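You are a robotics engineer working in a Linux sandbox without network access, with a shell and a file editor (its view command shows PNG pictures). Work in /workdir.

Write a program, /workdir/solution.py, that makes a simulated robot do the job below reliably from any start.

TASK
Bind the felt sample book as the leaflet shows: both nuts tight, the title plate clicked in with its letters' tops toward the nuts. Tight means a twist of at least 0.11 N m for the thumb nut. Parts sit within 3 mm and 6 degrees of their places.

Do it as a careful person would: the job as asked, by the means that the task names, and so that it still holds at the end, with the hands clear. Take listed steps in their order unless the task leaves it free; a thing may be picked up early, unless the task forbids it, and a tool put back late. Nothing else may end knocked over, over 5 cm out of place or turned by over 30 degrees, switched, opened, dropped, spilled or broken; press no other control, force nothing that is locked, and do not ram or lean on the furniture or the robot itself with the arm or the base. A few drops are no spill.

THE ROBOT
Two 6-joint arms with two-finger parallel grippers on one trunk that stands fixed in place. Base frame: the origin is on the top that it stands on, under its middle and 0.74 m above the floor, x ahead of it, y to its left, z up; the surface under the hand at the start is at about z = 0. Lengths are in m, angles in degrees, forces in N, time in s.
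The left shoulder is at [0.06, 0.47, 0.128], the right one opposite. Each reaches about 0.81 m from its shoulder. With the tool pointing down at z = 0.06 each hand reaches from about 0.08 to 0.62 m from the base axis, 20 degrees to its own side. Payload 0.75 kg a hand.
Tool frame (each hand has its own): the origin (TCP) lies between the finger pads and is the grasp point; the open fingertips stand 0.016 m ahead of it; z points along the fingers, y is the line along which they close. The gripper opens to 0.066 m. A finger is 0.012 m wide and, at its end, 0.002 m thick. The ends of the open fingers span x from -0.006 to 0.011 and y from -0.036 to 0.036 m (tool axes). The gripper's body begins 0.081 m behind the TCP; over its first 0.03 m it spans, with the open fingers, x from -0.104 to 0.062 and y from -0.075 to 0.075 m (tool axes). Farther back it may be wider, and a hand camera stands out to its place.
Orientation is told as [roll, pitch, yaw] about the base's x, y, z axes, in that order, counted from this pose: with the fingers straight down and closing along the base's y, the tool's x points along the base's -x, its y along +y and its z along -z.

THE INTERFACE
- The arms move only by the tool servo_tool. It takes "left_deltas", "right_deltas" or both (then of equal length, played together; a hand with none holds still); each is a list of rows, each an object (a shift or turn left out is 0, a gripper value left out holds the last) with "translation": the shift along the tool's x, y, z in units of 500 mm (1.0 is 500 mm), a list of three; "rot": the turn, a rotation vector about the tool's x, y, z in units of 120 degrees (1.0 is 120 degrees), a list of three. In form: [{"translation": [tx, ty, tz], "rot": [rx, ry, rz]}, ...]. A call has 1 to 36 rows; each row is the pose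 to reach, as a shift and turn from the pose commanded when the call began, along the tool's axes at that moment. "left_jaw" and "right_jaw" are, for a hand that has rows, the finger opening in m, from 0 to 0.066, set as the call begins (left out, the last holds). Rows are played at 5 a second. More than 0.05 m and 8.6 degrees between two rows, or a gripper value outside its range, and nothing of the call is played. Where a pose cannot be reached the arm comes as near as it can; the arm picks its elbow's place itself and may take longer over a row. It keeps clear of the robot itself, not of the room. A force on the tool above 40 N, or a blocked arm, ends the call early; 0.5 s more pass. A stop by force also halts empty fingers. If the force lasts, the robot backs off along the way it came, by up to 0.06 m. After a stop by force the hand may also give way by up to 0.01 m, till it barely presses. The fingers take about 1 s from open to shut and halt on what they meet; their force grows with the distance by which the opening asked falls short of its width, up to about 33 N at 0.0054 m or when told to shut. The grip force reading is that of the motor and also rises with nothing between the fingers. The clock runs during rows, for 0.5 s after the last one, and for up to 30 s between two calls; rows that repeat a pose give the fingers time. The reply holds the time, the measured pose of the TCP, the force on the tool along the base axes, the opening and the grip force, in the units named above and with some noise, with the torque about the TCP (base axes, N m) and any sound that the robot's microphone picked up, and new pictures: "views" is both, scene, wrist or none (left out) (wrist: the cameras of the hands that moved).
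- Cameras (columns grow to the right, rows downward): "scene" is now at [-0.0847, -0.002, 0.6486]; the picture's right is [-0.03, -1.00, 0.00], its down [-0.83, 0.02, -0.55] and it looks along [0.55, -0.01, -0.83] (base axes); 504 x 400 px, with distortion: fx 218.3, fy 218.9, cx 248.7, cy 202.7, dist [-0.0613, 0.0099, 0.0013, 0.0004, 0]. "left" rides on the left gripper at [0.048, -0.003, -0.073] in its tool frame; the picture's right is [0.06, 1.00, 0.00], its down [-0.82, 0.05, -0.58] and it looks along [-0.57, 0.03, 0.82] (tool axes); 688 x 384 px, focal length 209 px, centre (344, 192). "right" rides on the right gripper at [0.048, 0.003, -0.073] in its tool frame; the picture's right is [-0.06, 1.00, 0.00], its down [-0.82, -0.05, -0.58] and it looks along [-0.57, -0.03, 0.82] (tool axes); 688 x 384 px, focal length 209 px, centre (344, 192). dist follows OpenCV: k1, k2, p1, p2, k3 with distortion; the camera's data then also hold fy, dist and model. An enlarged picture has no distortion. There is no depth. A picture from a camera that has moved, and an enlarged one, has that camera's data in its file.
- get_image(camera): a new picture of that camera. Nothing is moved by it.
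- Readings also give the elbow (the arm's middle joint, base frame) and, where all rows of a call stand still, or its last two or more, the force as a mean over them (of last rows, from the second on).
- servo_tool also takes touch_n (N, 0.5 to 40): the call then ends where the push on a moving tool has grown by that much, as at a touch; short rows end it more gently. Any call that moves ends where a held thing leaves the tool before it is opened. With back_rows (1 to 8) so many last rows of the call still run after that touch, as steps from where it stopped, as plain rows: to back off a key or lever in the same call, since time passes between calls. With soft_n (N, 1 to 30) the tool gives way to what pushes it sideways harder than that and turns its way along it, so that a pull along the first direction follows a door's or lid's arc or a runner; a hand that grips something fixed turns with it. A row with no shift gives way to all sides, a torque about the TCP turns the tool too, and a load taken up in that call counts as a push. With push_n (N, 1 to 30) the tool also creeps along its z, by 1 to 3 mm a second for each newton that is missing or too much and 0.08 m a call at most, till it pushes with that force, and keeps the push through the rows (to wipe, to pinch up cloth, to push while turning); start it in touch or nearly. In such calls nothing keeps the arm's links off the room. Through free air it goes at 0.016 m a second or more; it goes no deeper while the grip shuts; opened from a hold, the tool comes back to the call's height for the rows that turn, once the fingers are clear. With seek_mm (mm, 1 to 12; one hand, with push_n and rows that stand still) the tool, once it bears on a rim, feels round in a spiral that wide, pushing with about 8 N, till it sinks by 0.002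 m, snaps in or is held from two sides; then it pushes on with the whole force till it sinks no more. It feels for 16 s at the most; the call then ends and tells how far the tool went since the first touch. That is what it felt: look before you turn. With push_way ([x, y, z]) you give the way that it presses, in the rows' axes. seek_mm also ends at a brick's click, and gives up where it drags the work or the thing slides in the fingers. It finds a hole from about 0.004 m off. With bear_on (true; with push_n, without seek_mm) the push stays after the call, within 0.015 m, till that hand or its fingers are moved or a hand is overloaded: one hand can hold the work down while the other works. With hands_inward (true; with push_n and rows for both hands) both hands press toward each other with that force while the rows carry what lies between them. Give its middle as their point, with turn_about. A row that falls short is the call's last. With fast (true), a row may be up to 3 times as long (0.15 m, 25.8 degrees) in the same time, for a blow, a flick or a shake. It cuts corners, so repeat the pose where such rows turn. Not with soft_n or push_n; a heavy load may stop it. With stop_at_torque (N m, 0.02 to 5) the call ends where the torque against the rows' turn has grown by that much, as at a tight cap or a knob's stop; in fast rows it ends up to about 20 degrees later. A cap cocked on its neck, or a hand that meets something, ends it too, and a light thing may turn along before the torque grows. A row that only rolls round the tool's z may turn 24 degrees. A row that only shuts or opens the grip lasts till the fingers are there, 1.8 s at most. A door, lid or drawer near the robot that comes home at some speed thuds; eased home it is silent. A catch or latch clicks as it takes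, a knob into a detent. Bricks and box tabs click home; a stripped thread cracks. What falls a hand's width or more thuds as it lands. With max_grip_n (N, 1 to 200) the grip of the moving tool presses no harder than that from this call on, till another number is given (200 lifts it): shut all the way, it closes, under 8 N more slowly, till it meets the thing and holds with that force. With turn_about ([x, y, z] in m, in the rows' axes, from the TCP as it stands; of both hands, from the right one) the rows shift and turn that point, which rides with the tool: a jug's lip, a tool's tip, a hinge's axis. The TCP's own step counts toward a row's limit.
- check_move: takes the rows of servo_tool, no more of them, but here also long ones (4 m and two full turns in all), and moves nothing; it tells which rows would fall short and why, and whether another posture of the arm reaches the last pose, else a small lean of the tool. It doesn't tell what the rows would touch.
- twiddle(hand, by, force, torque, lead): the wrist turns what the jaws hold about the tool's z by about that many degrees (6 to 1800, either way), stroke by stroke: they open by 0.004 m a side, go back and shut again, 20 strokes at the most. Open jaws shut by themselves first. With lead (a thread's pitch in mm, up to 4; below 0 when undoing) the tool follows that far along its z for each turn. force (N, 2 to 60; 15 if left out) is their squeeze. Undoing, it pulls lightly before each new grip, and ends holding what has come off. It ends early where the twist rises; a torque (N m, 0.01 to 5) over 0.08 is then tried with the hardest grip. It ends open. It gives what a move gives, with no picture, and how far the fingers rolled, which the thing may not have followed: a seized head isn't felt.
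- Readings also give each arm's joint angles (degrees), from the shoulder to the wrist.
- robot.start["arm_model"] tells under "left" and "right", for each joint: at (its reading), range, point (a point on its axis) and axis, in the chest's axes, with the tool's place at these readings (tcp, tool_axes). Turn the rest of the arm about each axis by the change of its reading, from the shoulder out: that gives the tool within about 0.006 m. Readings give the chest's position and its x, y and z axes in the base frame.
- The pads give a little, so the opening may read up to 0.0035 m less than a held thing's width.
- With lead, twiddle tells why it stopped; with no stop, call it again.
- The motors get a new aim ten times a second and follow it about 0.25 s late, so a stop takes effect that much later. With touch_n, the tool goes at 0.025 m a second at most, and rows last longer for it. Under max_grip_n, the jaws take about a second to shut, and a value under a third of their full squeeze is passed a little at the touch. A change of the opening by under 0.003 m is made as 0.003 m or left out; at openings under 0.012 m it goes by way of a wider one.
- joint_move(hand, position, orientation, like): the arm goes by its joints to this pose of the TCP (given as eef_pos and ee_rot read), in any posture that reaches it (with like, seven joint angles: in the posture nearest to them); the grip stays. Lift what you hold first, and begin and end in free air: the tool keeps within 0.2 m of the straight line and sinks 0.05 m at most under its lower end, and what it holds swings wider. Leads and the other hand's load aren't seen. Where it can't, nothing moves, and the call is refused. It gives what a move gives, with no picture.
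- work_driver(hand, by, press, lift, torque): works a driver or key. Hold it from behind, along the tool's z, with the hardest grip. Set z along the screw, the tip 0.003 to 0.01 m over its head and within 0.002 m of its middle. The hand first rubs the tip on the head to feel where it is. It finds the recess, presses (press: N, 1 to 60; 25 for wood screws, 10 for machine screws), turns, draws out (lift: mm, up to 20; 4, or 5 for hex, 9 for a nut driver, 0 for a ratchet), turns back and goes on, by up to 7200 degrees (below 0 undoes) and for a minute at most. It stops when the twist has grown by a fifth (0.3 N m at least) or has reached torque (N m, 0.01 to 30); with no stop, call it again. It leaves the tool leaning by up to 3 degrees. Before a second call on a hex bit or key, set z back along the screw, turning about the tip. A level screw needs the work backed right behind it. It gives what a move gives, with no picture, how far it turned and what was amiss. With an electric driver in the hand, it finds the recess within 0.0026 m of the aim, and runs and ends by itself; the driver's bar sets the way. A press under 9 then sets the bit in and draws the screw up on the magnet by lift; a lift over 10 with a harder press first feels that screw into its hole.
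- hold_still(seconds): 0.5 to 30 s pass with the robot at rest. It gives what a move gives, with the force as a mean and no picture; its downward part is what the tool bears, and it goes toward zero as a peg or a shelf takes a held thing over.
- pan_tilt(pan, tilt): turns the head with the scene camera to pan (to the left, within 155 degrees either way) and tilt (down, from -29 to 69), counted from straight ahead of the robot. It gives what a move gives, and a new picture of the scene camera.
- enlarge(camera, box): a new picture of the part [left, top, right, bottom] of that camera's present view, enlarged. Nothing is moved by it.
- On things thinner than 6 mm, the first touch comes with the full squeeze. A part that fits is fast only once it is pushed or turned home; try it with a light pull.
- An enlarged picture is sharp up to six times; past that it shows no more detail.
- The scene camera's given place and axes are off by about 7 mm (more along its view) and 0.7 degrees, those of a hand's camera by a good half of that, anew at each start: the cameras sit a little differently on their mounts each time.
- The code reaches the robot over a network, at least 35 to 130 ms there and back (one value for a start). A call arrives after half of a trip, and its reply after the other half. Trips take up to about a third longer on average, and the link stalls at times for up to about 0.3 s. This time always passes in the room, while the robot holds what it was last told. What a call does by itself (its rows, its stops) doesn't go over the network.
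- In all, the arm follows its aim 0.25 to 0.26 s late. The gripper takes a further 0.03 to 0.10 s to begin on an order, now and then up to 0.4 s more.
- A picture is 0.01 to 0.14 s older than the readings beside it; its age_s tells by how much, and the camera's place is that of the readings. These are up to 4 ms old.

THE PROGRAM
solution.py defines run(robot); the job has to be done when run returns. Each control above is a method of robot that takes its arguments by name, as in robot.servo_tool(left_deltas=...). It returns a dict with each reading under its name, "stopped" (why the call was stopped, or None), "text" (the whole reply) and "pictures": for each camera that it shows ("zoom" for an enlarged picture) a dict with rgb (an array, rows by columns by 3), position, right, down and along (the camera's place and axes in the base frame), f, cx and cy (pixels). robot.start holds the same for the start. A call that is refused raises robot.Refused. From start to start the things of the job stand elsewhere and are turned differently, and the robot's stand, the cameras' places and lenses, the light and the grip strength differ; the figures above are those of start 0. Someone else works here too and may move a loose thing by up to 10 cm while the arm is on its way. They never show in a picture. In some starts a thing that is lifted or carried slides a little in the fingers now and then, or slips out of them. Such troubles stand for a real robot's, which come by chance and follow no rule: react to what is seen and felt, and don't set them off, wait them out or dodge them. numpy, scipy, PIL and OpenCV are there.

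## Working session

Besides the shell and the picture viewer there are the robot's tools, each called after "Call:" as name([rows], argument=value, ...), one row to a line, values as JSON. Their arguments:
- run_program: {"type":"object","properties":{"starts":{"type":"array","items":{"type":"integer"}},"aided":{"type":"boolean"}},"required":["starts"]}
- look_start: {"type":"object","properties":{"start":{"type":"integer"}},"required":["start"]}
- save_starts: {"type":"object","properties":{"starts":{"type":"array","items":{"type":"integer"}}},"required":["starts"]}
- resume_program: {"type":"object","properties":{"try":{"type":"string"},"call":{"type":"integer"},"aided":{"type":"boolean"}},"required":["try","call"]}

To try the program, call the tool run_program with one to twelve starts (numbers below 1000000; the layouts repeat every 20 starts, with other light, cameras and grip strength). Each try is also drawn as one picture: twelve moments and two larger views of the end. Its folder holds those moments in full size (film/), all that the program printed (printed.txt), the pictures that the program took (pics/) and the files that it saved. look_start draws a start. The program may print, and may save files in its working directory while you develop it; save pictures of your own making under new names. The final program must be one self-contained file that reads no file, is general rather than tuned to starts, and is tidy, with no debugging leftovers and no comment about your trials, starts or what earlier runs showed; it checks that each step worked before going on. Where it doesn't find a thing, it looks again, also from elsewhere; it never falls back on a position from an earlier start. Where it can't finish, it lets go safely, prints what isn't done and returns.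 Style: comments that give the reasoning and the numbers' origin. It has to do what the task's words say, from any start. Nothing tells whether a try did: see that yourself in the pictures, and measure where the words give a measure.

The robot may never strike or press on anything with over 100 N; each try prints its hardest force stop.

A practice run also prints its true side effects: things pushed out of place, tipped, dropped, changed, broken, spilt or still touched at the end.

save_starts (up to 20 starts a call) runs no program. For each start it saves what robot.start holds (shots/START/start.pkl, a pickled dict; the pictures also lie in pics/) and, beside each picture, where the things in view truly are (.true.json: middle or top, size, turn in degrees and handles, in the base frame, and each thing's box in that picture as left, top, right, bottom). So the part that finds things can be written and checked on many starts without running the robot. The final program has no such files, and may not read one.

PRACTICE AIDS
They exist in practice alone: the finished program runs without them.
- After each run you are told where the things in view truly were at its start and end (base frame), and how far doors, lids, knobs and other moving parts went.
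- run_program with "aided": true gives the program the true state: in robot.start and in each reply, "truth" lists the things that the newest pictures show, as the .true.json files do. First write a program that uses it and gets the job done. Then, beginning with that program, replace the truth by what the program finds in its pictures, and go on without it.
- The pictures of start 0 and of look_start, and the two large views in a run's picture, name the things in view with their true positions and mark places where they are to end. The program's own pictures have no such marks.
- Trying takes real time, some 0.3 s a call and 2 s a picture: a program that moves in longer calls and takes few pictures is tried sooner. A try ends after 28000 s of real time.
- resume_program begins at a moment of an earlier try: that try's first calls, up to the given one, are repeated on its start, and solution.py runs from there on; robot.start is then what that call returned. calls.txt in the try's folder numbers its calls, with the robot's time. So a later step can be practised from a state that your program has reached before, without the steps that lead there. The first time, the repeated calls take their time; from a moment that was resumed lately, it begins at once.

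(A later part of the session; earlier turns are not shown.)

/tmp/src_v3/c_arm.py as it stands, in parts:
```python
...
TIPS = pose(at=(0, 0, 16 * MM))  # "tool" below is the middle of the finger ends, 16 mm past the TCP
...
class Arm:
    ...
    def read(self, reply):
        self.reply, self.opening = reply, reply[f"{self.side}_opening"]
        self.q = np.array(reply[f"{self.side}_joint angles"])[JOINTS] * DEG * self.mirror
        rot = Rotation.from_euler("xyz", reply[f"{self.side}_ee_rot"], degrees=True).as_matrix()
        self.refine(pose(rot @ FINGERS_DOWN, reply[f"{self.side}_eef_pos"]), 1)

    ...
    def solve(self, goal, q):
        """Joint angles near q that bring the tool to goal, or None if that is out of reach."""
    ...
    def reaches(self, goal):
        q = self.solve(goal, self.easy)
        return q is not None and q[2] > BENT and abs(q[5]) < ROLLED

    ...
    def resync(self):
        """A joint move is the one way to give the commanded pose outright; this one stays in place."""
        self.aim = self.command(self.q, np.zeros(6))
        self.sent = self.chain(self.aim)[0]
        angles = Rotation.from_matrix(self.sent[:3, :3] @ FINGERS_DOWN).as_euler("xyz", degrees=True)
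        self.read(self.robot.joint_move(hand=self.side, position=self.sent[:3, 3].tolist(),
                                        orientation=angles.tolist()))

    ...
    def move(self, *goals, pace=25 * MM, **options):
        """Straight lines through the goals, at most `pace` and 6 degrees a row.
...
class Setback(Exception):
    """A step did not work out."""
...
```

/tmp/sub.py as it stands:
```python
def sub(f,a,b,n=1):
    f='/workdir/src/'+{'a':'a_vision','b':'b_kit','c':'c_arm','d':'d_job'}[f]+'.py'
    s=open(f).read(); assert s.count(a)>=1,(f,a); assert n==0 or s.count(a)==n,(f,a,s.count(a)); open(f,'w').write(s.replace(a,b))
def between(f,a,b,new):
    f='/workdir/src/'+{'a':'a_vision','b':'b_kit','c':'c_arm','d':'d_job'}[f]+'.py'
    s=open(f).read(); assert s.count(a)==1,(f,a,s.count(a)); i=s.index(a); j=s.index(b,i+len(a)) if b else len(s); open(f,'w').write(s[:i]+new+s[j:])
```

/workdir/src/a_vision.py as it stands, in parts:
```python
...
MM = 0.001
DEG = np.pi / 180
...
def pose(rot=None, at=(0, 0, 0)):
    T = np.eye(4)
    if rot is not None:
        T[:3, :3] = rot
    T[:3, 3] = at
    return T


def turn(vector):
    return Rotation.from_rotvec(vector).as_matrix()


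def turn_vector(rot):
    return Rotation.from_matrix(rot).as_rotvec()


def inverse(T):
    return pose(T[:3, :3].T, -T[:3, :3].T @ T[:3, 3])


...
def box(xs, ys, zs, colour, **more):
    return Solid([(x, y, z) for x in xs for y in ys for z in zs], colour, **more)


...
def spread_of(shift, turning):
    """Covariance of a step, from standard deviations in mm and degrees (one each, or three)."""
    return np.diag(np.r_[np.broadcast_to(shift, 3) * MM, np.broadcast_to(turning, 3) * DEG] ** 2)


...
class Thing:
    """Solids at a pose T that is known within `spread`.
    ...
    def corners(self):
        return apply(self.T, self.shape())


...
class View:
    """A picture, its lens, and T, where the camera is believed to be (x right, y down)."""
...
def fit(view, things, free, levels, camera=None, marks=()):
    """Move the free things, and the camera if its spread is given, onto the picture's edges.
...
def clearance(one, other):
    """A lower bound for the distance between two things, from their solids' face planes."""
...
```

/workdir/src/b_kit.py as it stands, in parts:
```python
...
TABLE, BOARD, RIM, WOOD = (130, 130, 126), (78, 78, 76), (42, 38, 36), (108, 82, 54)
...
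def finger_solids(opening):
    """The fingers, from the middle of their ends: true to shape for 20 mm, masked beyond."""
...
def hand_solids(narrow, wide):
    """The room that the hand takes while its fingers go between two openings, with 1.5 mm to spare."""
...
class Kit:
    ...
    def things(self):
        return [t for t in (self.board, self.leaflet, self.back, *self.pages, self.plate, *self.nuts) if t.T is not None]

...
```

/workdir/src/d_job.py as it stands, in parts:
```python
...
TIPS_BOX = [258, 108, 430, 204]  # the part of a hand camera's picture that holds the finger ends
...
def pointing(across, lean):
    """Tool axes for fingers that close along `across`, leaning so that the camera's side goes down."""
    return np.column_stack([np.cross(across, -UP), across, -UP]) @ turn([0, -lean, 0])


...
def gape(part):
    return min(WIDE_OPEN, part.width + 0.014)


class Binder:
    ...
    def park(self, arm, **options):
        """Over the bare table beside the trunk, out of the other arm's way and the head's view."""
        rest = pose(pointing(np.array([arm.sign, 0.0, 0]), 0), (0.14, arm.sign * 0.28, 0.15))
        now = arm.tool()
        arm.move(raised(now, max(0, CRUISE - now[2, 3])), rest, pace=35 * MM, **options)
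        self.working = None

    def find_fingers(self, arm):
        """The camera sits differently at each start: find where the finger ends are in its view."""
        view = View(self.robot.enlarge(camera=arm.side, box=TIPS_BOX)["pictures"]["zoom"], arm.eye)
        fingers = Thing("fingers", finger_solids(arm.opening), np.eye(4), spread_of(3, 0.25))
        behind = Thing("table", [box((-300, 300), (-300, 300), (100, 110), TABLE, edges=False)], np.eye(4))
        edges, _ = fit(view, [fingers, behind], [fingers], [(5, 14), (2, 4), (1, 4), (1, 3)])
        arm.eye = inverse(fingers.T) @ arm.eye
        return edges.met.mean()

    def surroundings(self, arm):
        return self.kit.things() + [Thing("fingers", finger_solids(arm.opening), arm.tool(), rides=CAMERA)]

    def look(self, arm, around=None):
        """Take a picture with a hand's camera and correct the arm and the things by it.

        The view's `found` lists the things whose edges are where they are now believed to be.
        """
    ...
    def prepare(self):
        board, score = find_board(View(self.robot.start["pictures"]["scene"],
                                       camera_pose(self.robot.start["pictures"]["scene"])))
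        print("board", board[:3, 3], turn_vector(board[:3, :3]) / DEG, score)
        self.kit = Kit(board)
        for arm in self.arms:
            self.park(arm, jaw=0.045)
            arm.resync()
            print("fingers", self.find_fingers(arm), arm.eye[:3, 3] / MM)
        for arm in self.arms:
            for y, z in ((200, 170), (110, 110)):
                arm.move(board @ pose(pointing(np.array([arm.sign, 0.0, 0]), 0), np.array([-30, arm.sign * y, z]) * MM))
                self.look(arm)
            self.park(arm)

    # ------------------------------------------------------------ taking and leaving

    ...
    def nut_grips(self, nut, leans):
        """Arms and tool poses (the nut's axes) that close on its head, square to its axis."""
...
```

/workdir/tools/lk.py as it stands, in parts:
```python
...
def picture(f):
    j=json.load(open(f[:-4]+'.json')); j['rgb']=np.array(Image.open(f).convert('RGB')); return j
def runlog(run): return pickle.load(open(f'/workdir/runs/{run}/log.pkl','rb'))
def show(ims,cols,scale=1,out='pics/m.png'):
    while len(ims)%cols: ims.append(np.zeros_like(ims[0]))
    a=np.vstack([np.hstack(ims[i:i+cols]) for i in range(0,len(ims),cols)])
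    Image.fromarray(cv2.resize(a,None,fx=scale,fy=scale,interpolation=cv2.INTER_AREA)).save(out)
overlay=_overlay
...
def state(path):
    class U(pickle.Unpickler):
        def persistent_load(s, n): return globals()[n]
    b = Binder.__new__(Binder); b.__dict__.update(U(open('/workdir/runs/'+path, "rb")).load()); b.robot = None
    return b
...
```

View /workdir/pics/m.png

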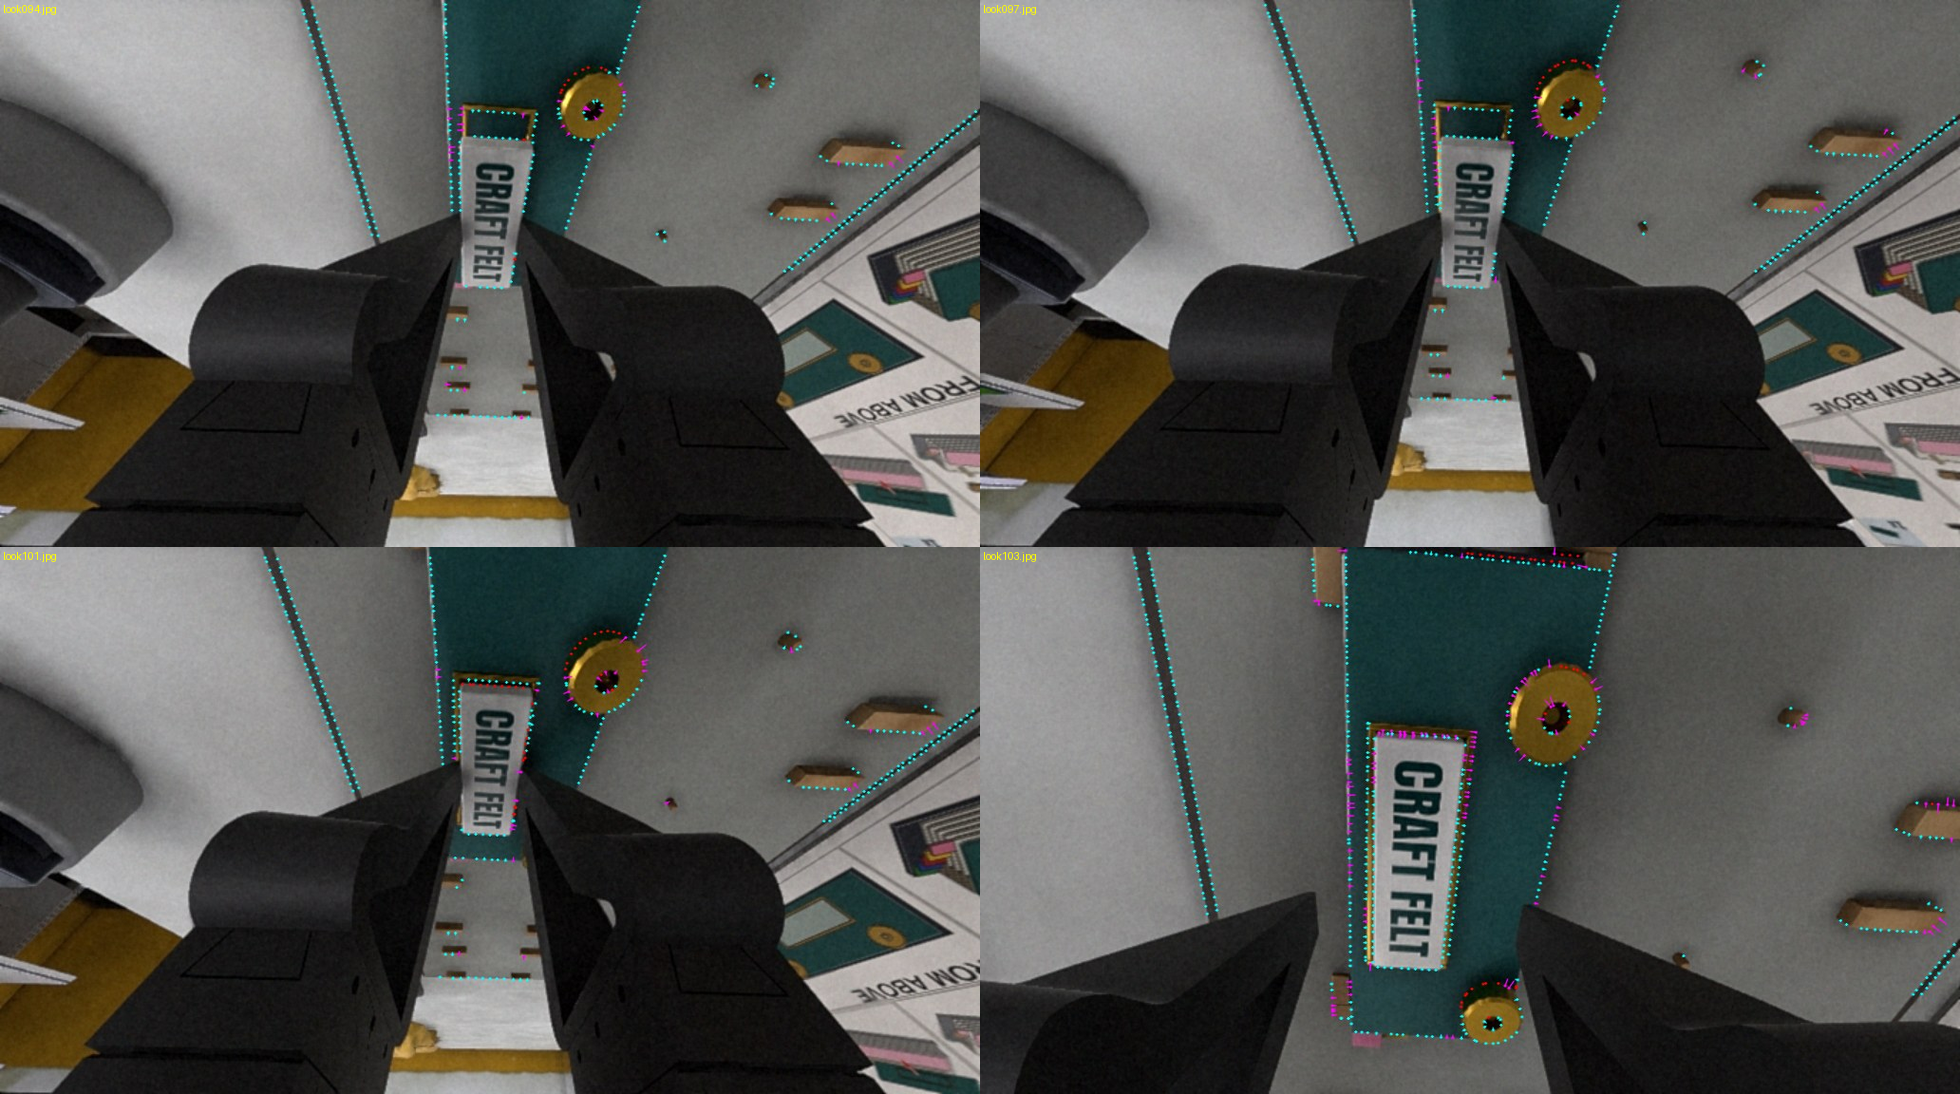

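```bash
cd /workdir; cat > /tmp/f1.py <<'E'
exec(open('/workdir/tools/lk.py').read())
np.set_printoptions(suppress=True,precision=2,linewidth=200)
class R: pass
def cases(runs):
    for run in runs:
        s=int(run.split('start')[1]); L=runlog(run)
        b=state(sorted(glob.glob(f'runs/{run}/state*.pkl'))[0][5:])
        fs=sorted(glob.glob(f'runs/{run}/pics/*zoom.png'),key=lambda f:int(os.path.basename(f).split('_')[0]))[:2]
        ix=[i for i,c in enumerate(L['log']) if c[0]=='enlarge'][:2]
        for arm,f,i in zip(b.arms,fs,ix):
            yield run,arm,picture(f),inverse(TIPS)@arm.mount,L['log'][i-1][2][arm.side+'_opening']
if __name__=='__main__':
  ims=[]
  for run,arm,pic,eye,op in cases([os.path.basename(r) for r in sorted(glob.glob('runs/03[34]*'))]):
    view=View(pic,eye)
    fingers = Thing("fingers", finger_solids(op), np.eye(4), spread_of(3, 0.25))
    behind = Thing("table", [box((-300, 300), (-300, 300), (100, 110), TABLE, edges=False)], np.eye(4))
    E,C=fit(view, [fingers, behind], [fingers], [(5, 14), (2, 4), (1, 4), (1, 3)])
    print(run,arm.side,op,E.met.mean().round(2),len(E.met),(inverse(fingers.T)@eye)[:3,3]/MM,arm.eye[:3,3]/MM,np.sqrt(np.diag(C))[:3]/MM, turn_vector(fingers.T[:3,:3])/DEG)
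    ims.append(overlay(view,E,S=1,gain=1.6))
  show(ims,4,0.7)
E
python /tmp/f1.py
```

```text
033_start1 left 0.0451 0.98 80 [ 49.84   1.99 -92.16] [ 48.56   2.02 -92.24] [0.04 0.02 0.08] [-0.06 -0.21  0.24]
033_start1 right 0.0451 0.99 78 [ 43.75   1.17 -88.49] [ 42.45   1.14 -88.54] [0.03 0.02 0.07] [-0.06 -0.11 -0.08]
033_start10 left 0.0449 0.97 78 [ 55.28  -5.03 -95.97] [ 53.97  -5.03 -96.04] [0.05 0.02 0.09] [ 0.14 -0.22 -0.01]
033_start10 right 0.0449 0.98 80 [ 45.99   0.32 -84.6 ] [ 44.68   0.32 -84.69] [0.04 0.02 0.06] [ 0.14 -0.14 -0.72]
033_start2 left 0.0449 0.92 80 [ 47.    -3.78 -84.74] [ 45.7   -3.79 -84.84] [0.04 0.02 0.07] [ 0.12 -0.17  0.01]
033_start2 right 0.0449 0.87 76 [ 46.01   8.7  -92.17] [ 44.93   8.52 -92.11] [0.04 0.02 0.09] [ 0.02 -0.09 -0.17]
033_start4 left 0.045 0.91 77 [ 47.04  -5.16 -93.86] [ 45.74  -5.12 -93.85] [0.04 0.02 0.08] [ 0.28  0.06 -0.26]
033_start4 right 0.045 0.88 78 [ 45.18   2.49 -91.94] [ 43.88   2.47 -92.01] [0.04 0.02 0.08] [-0.18  0.09  0.01]
034_start15 left 0.045 0.49 79 [ 51.    -3.25 -94.92] [ 50.93  -3.29 -94.77] [0.52 0.23 1.27] [-0.09  0.07  0.07]
034_start15 right 0.045 0.94 82 [ 52.77   2.26 -91.29] [ 52.77   2.29 -91.36] [0.04 0.02 0.08] [-0.16 -0.31 -0.  ]
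034_start2 left 0.0449 0.92 80 [ 47.    -3.78 -84.74] [ 47.    -3.79 -84.84] [0.04 0.02 0.07] [ 0.12 -0.17  0.  ]
034_start2 right 0.0449 0.86 76 [ 46.02   8.68 -92.17] [ 45.99   8.71 -92.26] [0.04 0.02 0.09] [ 0.02 -0.09 -0.17]
034_start6 left 0.045 0.9 79 [ 46.44  -7.02 -88.86] [ 46.45  -7.   -88.86] [0.04 0.02 0.08] [-0.11 -0.15  0.31]
034_start6 right 0.045 1.0 80 [ 50.31   1.43 -83.46] [ 50.3    1.44 -83.52] [0.04 0.02 0.07] [-0.04 -0.26 -0.08]
034_start9 left 0.0449 0.96 80 [ 48.31  -2.34 -89.02] [ 48.31  -2.33 -89.08] [0.04 0.02 0.07] [ 0.05 -0.19  0.17]
034_start9 right 0.0449 0.71 79 [ 48.76   4.87 -89.52] [ 48.77   4.87 -89.57] [0.05 0.03 0.12] [-0.18 -0.21  0.18]
```

View /workdir/pics/m.png

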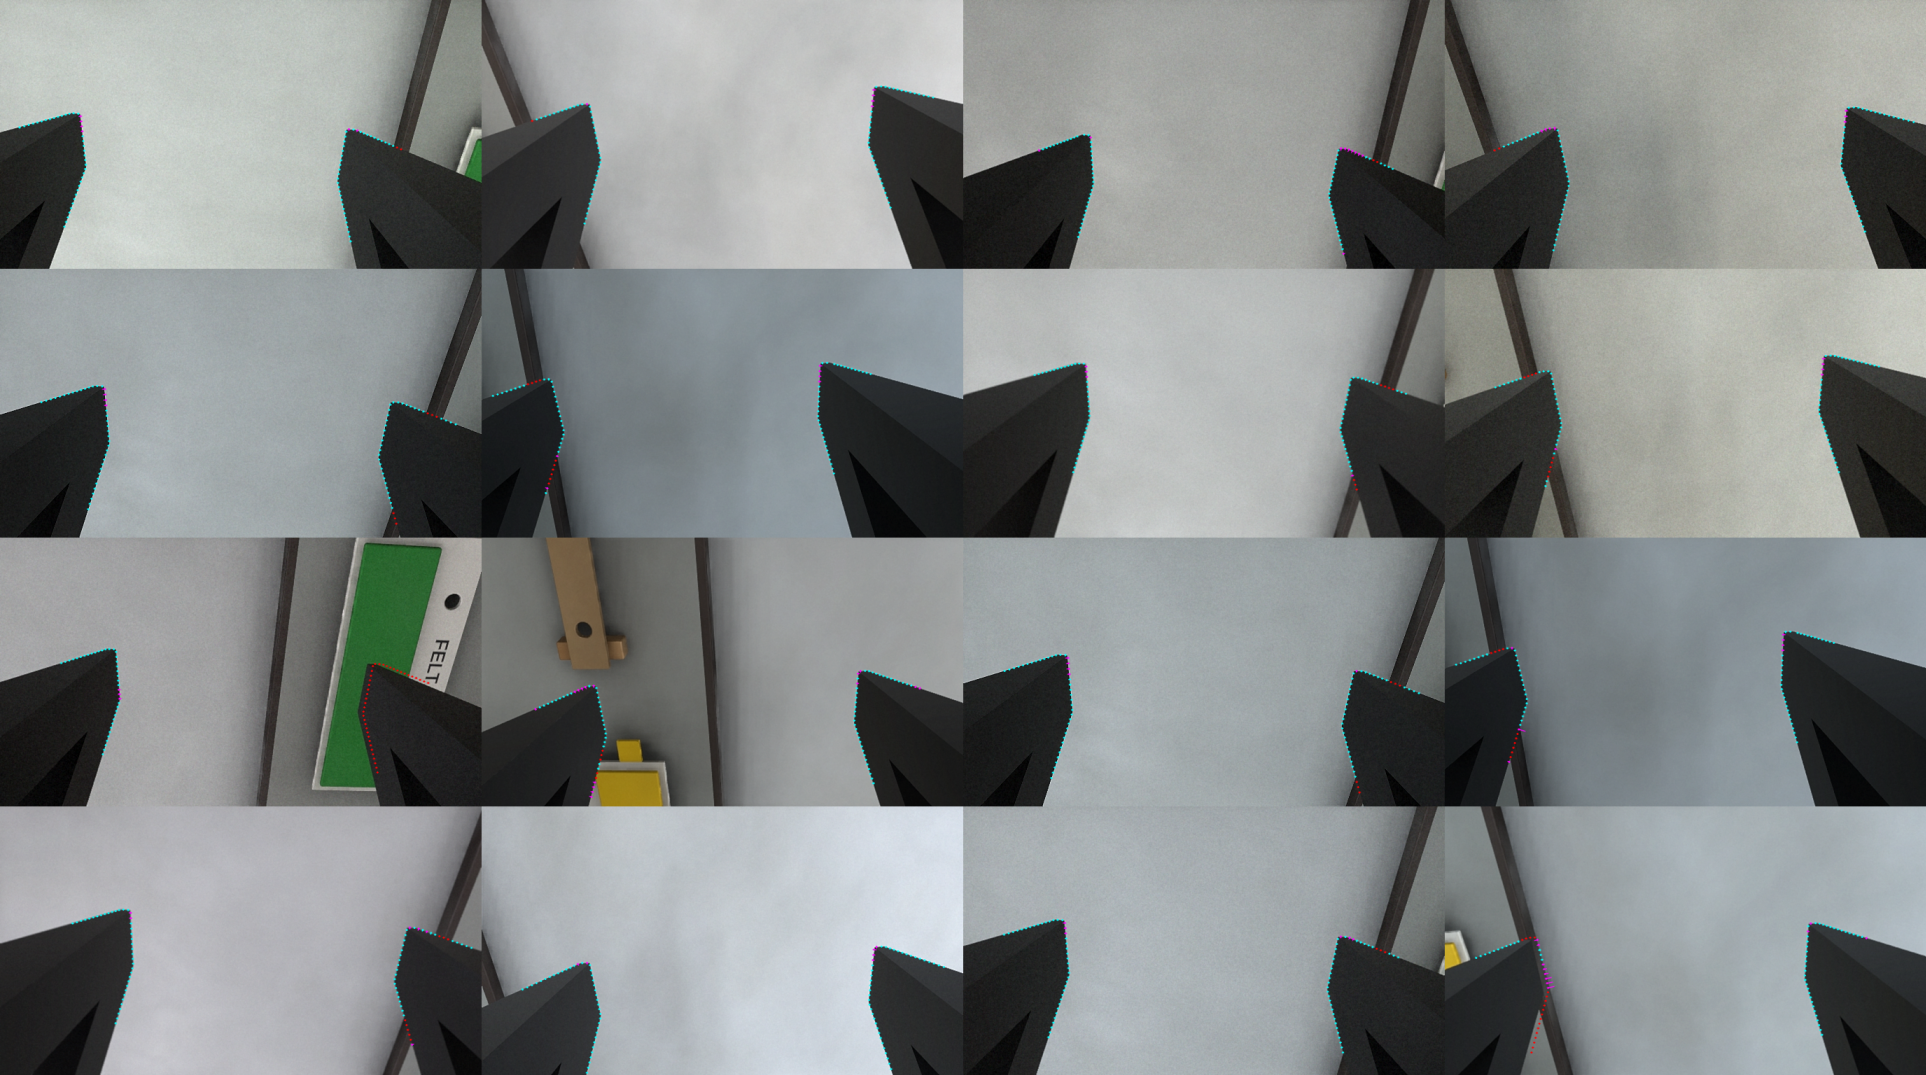

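```bash
cd /workdir; python - <<'E'
exec(open('/tmp/sub.py').read())
between('d','    def find_fingers(self, arm):','    def surroundings','''    def find_fingers(self, arm):
        """The camera sits differently at each start: find the finger ends in its view, against the bare table."""
        behind = Thing("table", [box((-300, 300), (-300, 300), (100, 110), TABLE, edges=False)], np.eye(4))
        for before, y in ((0.07, 0.26), (0.09, 0.22), (0.11, 0.18)):
            spot = (self.kit.board.corners()[8:16, 0].min() - before, arm.sign * y, 0.08)
            arm.move(pose(pointing(np.array([arm.sign, 0.0, 0]), 0), spot), jaw=0.045)
            view = View(self.robot.enlarge(camera=arm.side, box=TIPS_BOX)["pictures"]["zoom"], arm.eye)
            fingers = Thing("fingers", finger_solids(arm.opening), np.eye(4), spread_of(3, 0.25))
            edges, _ = fit(view, [fingers, behind], [fingers], [(5, 14), (2, 4), (1, 4), (1, 3)])
            print("fingers", edges.met.mean(), (inverse(fingers.T) @ arm.eye)[:3, 3] / MM)
            if edges.met.mean() > 0.75:
                arm.eye = inverse(fingers.T) @ arm.eye
                return
        raise Setback(f"the {arm.side} camera does not show its fingers")

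''')
sub('d','''            self.park(arm, jaw=0.045)
            arm.resync()
            print("fingers", self.find_fingers(arm), arm.eye[:3, 3] / MM)
''','''            self.park(arm)
            arm.resync()
''')
sub('d','''        for arm in self.arms:
            for y, z in ((200, 170), (110, 110)):''','''        for arm in self.arms:
            self.find_fingers(arm)
            for y, z in ((200, 170), (110, 110)):''')
E
cat > /tmp/n1.py <<'E'
exec(open('/workdir/tools/lk.py').read())
np.set_printoptions(suppress=True,precision=2,linewidth=200)
b=state('034_start15/state0293.pkl')
for arm in b.arms:
    for x in (0.155,0.105,0.085,0.065):
        for y in (0.26,0.22,0.18):
            q=arm.solve(pose(pointing(np.array([arm.sign,0,0.]),0),(x,arm.sign*y,0.08)),arm.easy); print(arm.side,x,y,None if q is None else (q/DEG).round(),end=' | ')
        print()
print(arm.limits/DEG)
# layout 10: move kit
shift=pose(at=(0.05,0,0))
for t in b.kit.things(): t.T=shift@t.T
nut=b.kit.nuts[1]; R=turn([0,144*DEG,0]); nut.T=b.kit.board.T@pose(R,np.array([159,-44,11])*MM-R@[0,0,6.5*MM])
print(nut.T)
for arm,grip in b.nut_grips(nut,(0,10,20,30,-20,40,-35,-10)):
    tool=nut.T@grip; hand=Thing('h',hand_solids(nut.width,gape(nut)),tool); q=arm.solve(tool,arm.easy)
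    print(arm.side,tool[:3,2],tool[:3,0],None if q is None else (q/DEG).round(),arm.reaches(tool),[(t.name,round(clearance(hand,t)/MM,1)) for t in b.kit.things() if t is not nut and clearance(hand,t)<0.003])
E
python /tmp/n1.py
```

```text
left 0.155 0.26 [ 67. -19. 137.   3.  63. -24.] | left 0.155 0.22 [ 70. -12. 130.   3.  62. -21.] | left 0.155 0.18 [ 73.  -5. 122.   3.  62. -19.] | 
left 0.105 0.26 [ 80. -22. 139.   3.  63. -12.] | left 0.105 0.22 [ 81. -14. 132.   3.  62. -10.] | left 0.105 0.18 [ 82.  -7. 124.   3.  62.  -9.] | 
left 0.085 0.26 [ 85. -23. 139.   3.  63.  -6.] | left 0.085 0.22 [ 86. -15. 132.   3.  62.  -6.] | left 0.085 0.18 [ 86.  -7. 125.   3.  62.  -5.] | 
left 0.065 0.26 [ 91. -23. 139.   3.  63.  -1.] | left 0.065 0.22 [ 90. -15. 132.   3.  62.  -1.] | left 0.065 0.18 [ 90.  -7. 125.   3.  62.  -1.] | 
right 0.155 0.26 [ 67. -20. 137.   5.  63.  23.] | right 0.155 0.22 [ 71. -13. 130.   5.  62.  20.] | right 0.155 0.18 [ 73.  -6. 123.   5.  62.  17.] | 
right 0.105 0.26 [ 80. -23. 139.   5.  63.  10.] | right 0.105 0.22 [ 82. -15. 132.   5.  62.   9.] | right 0.105 0.18 [ 83.  -8. 125.   5.  62.   8.] | 
right 0.085 0.26 [ 86. -24. 139.   5.  63.   4.] | right 0.085 0.22 [ 86. -15. 132.   5.  62.   4.] | right 0.085 0.18 [ 87.  -8. 125.   5.  62.   4.] | 
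right 0.065 0.26 [ 92. -24. 139.   5.  63.  -1.] | right 0.065 0.22 [ 91. -15. 132.   5.  62.  -1.] | right 0.065 0.18 [ 91.  -8. 125.   5.  62.  -0.] | 
[[-175.  175.]
 [-104.   70.]
 [   2.  178.]
 [-175.  175.]
 [-105.  126.]
 [-175.  175.]]
[[-0.81  0.    0.59  0.53]
 [ 0.    1.    0.   -0.  ]
 [-0.59  0.   -0.81  0.02]
 [ 0.    0.    0.    1.  ]]
right [-0.  0. -1.] [-1.  0. -0.] None False [('leaflet', np.float64(-27.5))]
right [-0.  0. -1.] [1. 0. 0.] None False [('leaflet', np.float64(-3.0))]
left [-0.  0. -1.] [-1.  0. -0.] None False [('leaflet', np.float64(-27.5))]
left [-0.  0. -1.] [1. 0. 0.] None False [('leaflet', np.float64(-3.0))]
right [ 0.17  0.   -0.98] [-0.98  0.   -0.17] None False [('leaflet', np.float64(-3.0))]
right [-0.17  0.   -0.98] [ 0.98  0.   -0.17] None False [('leaflet', np.float64(-19.4))]
left [ 0.17  0.   -0.98] [-0.98  0.   -0.17] None False [('leaflet', np.float64(-3.0))]
left [-0.17  0.   -0.98] [ 0.98  0.   -0.17] None False [('leaflet', np.float64(-19.4))]
right [ 0.34  0.   -0.94] [-0.94  0.   -0.34] None False [('leaflet', np.float64(0.7))]
right [-0.34  0.   -0.94] [ 0.94  0.   -0.34] None False [('leaflet', np.float64(-24.8))]
left [ 0.34  0.   -0.94] [-0.94  0.   -0.34] None False [('leaflet', np.float64(0.7))]
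left [-0.34  0.   -0.94] [ 0.94  0.   -0.34] None False [('leaflet', np.float64(-24.8))]
right [ 0.5   0.   -0.87] [-0.87  0.   -0.5 ] [ 51.  58.  39. -21.  64. -58.] False [('board', np.float64(2.9)), ('leaflet', np.float64(1.3))]
right [-0.5   0.   -0.87] [ 0.87  0.   -0.5 ] None False [('board', np.float64(2.9)), ('leaflet', np.float64(-42.6))]
left [ 0.5   0.   -0.87] [-0.87  0.   -0.5 ] [ 52.  64.  29. -22.  70.  56.] False [('board', np.float64(2.9)), ('leaflet', np.float64(1.3))]
left [-0.5   0.   -0.87] [ 0.87  0.   -0.5 ] None False [('board', np.float64(2.9)), ('leaflet', np.float64(-42.6))]
right [-0.34  0.   -0.94] [-0.94  0.    0.34] None False [('leaflet', np.float64(-72.8))]
right [ 0.34  0.   -0.94] [0.94 0.   0.34] None False [('leaflet', np.float64(0.7))]
left [-0.34  0.   -0.94] [-0.94  0.    0.34] None False [('leaflet', np.float64(-72.8))]
left [ 0.34  0.   -0.94] [0.94 0.   0.34] None False [('leaflet', np.float64(0.7))]
right [ 0.64  0.   -0.77] [-0.77  0.   -0.64] [ 53.  53.  52. -35.  54. -71.] True [('board', np.float64(2.3)), ('leaflet', np.float64(2.2))]
right [-0.64  0.   -0.77] [ 0.77  0.   -0.64] None False [('board', np.float64(2.3)), ('leaflet', np.float64(-61.6))]
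left [ 0.64  0.   -0.77] [-0.77  0.   -0.64] [ 54.  57.  46. -35.  58.  68.] True [('board', np.float64(2.3)), ('leaflet', np.float64(2.2))]
left [-0.64  0.   -0.77] [ 0.77  0.   -0.64] None False [('board', np.float64(2.3)), ('leaflet', np.float64(-61.6))]
right [-0.57  0.   -0.82] [-0.82  0.    0.57] None False [('board', np.float64(2.6)), ('leaflet', np.float64(-73.6))]
right [ 0.57  0.   -0.82] [0.82 0.   0.57] [ 53.  54.  49. -28.  57. 115.] True [('board', np.float64(2.0)), ('leaflet', np.float64(1.7))]
left [-0.57  0.   -0.82] [-0.82  0.    0.57] None False [('board', np.float64(2.6)), ('leaflet', np.float64(-73.6))]
left [ 0.57  0.   -0.82] [0.82 0.   0.57] [  53.   58.   42.  -29.   61. -117.] False [('board', np.float64(2.0)), ('leaflet', np.float64(1.7))]
right [-0.17  0.   -0.98] [-0.98  0.    0.17] None False [('leaflet', np.float64(-51.0))]
right [ 0.17  0.   -0.98] [0.98 0.   0.17] None False [('leaflet', np.float64(0.2))]
left [-0.17  0.   -0.98] [-0.98  0.    0.17] None False [('leaflet', np.float64(-51.0))]
left [ 0.17  0.   -0.98] [0.98 0.   0.17] None False [('leaflet', np.float64(0.2))]
```

```bash
cd /workdir; ls; ls runs | tail -20; wc -l src/*.py tools/*.py; cat build.sh; cat /tmp/sub.py
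```

```text
__pycache__
build.sh
pics
runs
shots
solution.py
src
start0
tools
021_start0
022_start0
023_start0
024_start0
025_start0
026_start0
027_start0
028_start0
029_start0
030_start0
031_start0
032_start0
033_start1
033_start10
033_start2
033_start4
034_start15
034_start2
034_start6
034_start9
   518 src/a_vision.py
   168 src/b_kit.py
   271 src/c_arm.py
   566 src/d_job.py
   301 tools/a_vision_old.py
    81 tools/ba.py
    30 tools/dev.py
    57 tools/fing.py
    79 tools/geom0.py
    27 tools/kin0.py
    66 tools/lk.py
    15 tools/mont.py
    19 tools/plot.py
     8 tools/rect.py
    12 tools/summ.py
    19 tools/t1.py
    13 tools/t10.py
     8 tools/t11.py
    34 tools/t12.py
    15 tools/t13.py
    15 tools/t2.py
    29 tools/t3.py
    12 tools/t4.py
    22 tools/t5.py
    13 tools/t6.py
    14 tools/t7.py
    11 tools/t8.py
     7 tools/t9.py
    65 tools/tail.py
  2495 total
#!/bin/bash
cd /workdir
cat src/a_vision.py src/b_kit.py src/c_arm.py src/d_job.py > solution.py
if [ "$1" != final ]; then cat tools/tail.py $1 >> solution.py; fi
python -m py_compile solution.py
def sub(f,a,b,n=1):
    f='/workdir/src/'+{'a':'a_vision','b':'b_kit','c':'c_arm','d':'d_job'}[f]+'.py'
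    s=open(f).read(); assert s.count(a)>=1,(f,a); assert n==0 or s.count(a)==n,(f,a,s.count(a)); open(f,'w').write(s.replace(a,b))
def between(f,a,b,new):
    f='/workdir/src/'+{'a':'a_vision','b':'b_kit','c':'c_arm','d':'d_job'}[f]+'.py'
    s=open(f).read(); assert s.count(a)==1,(f,a,s.count(a)); i=s.index(a); j=s.index(b,i+len(a)) if b else len(s); open(f,'w').write(s[:i]+new+s[j:])
```

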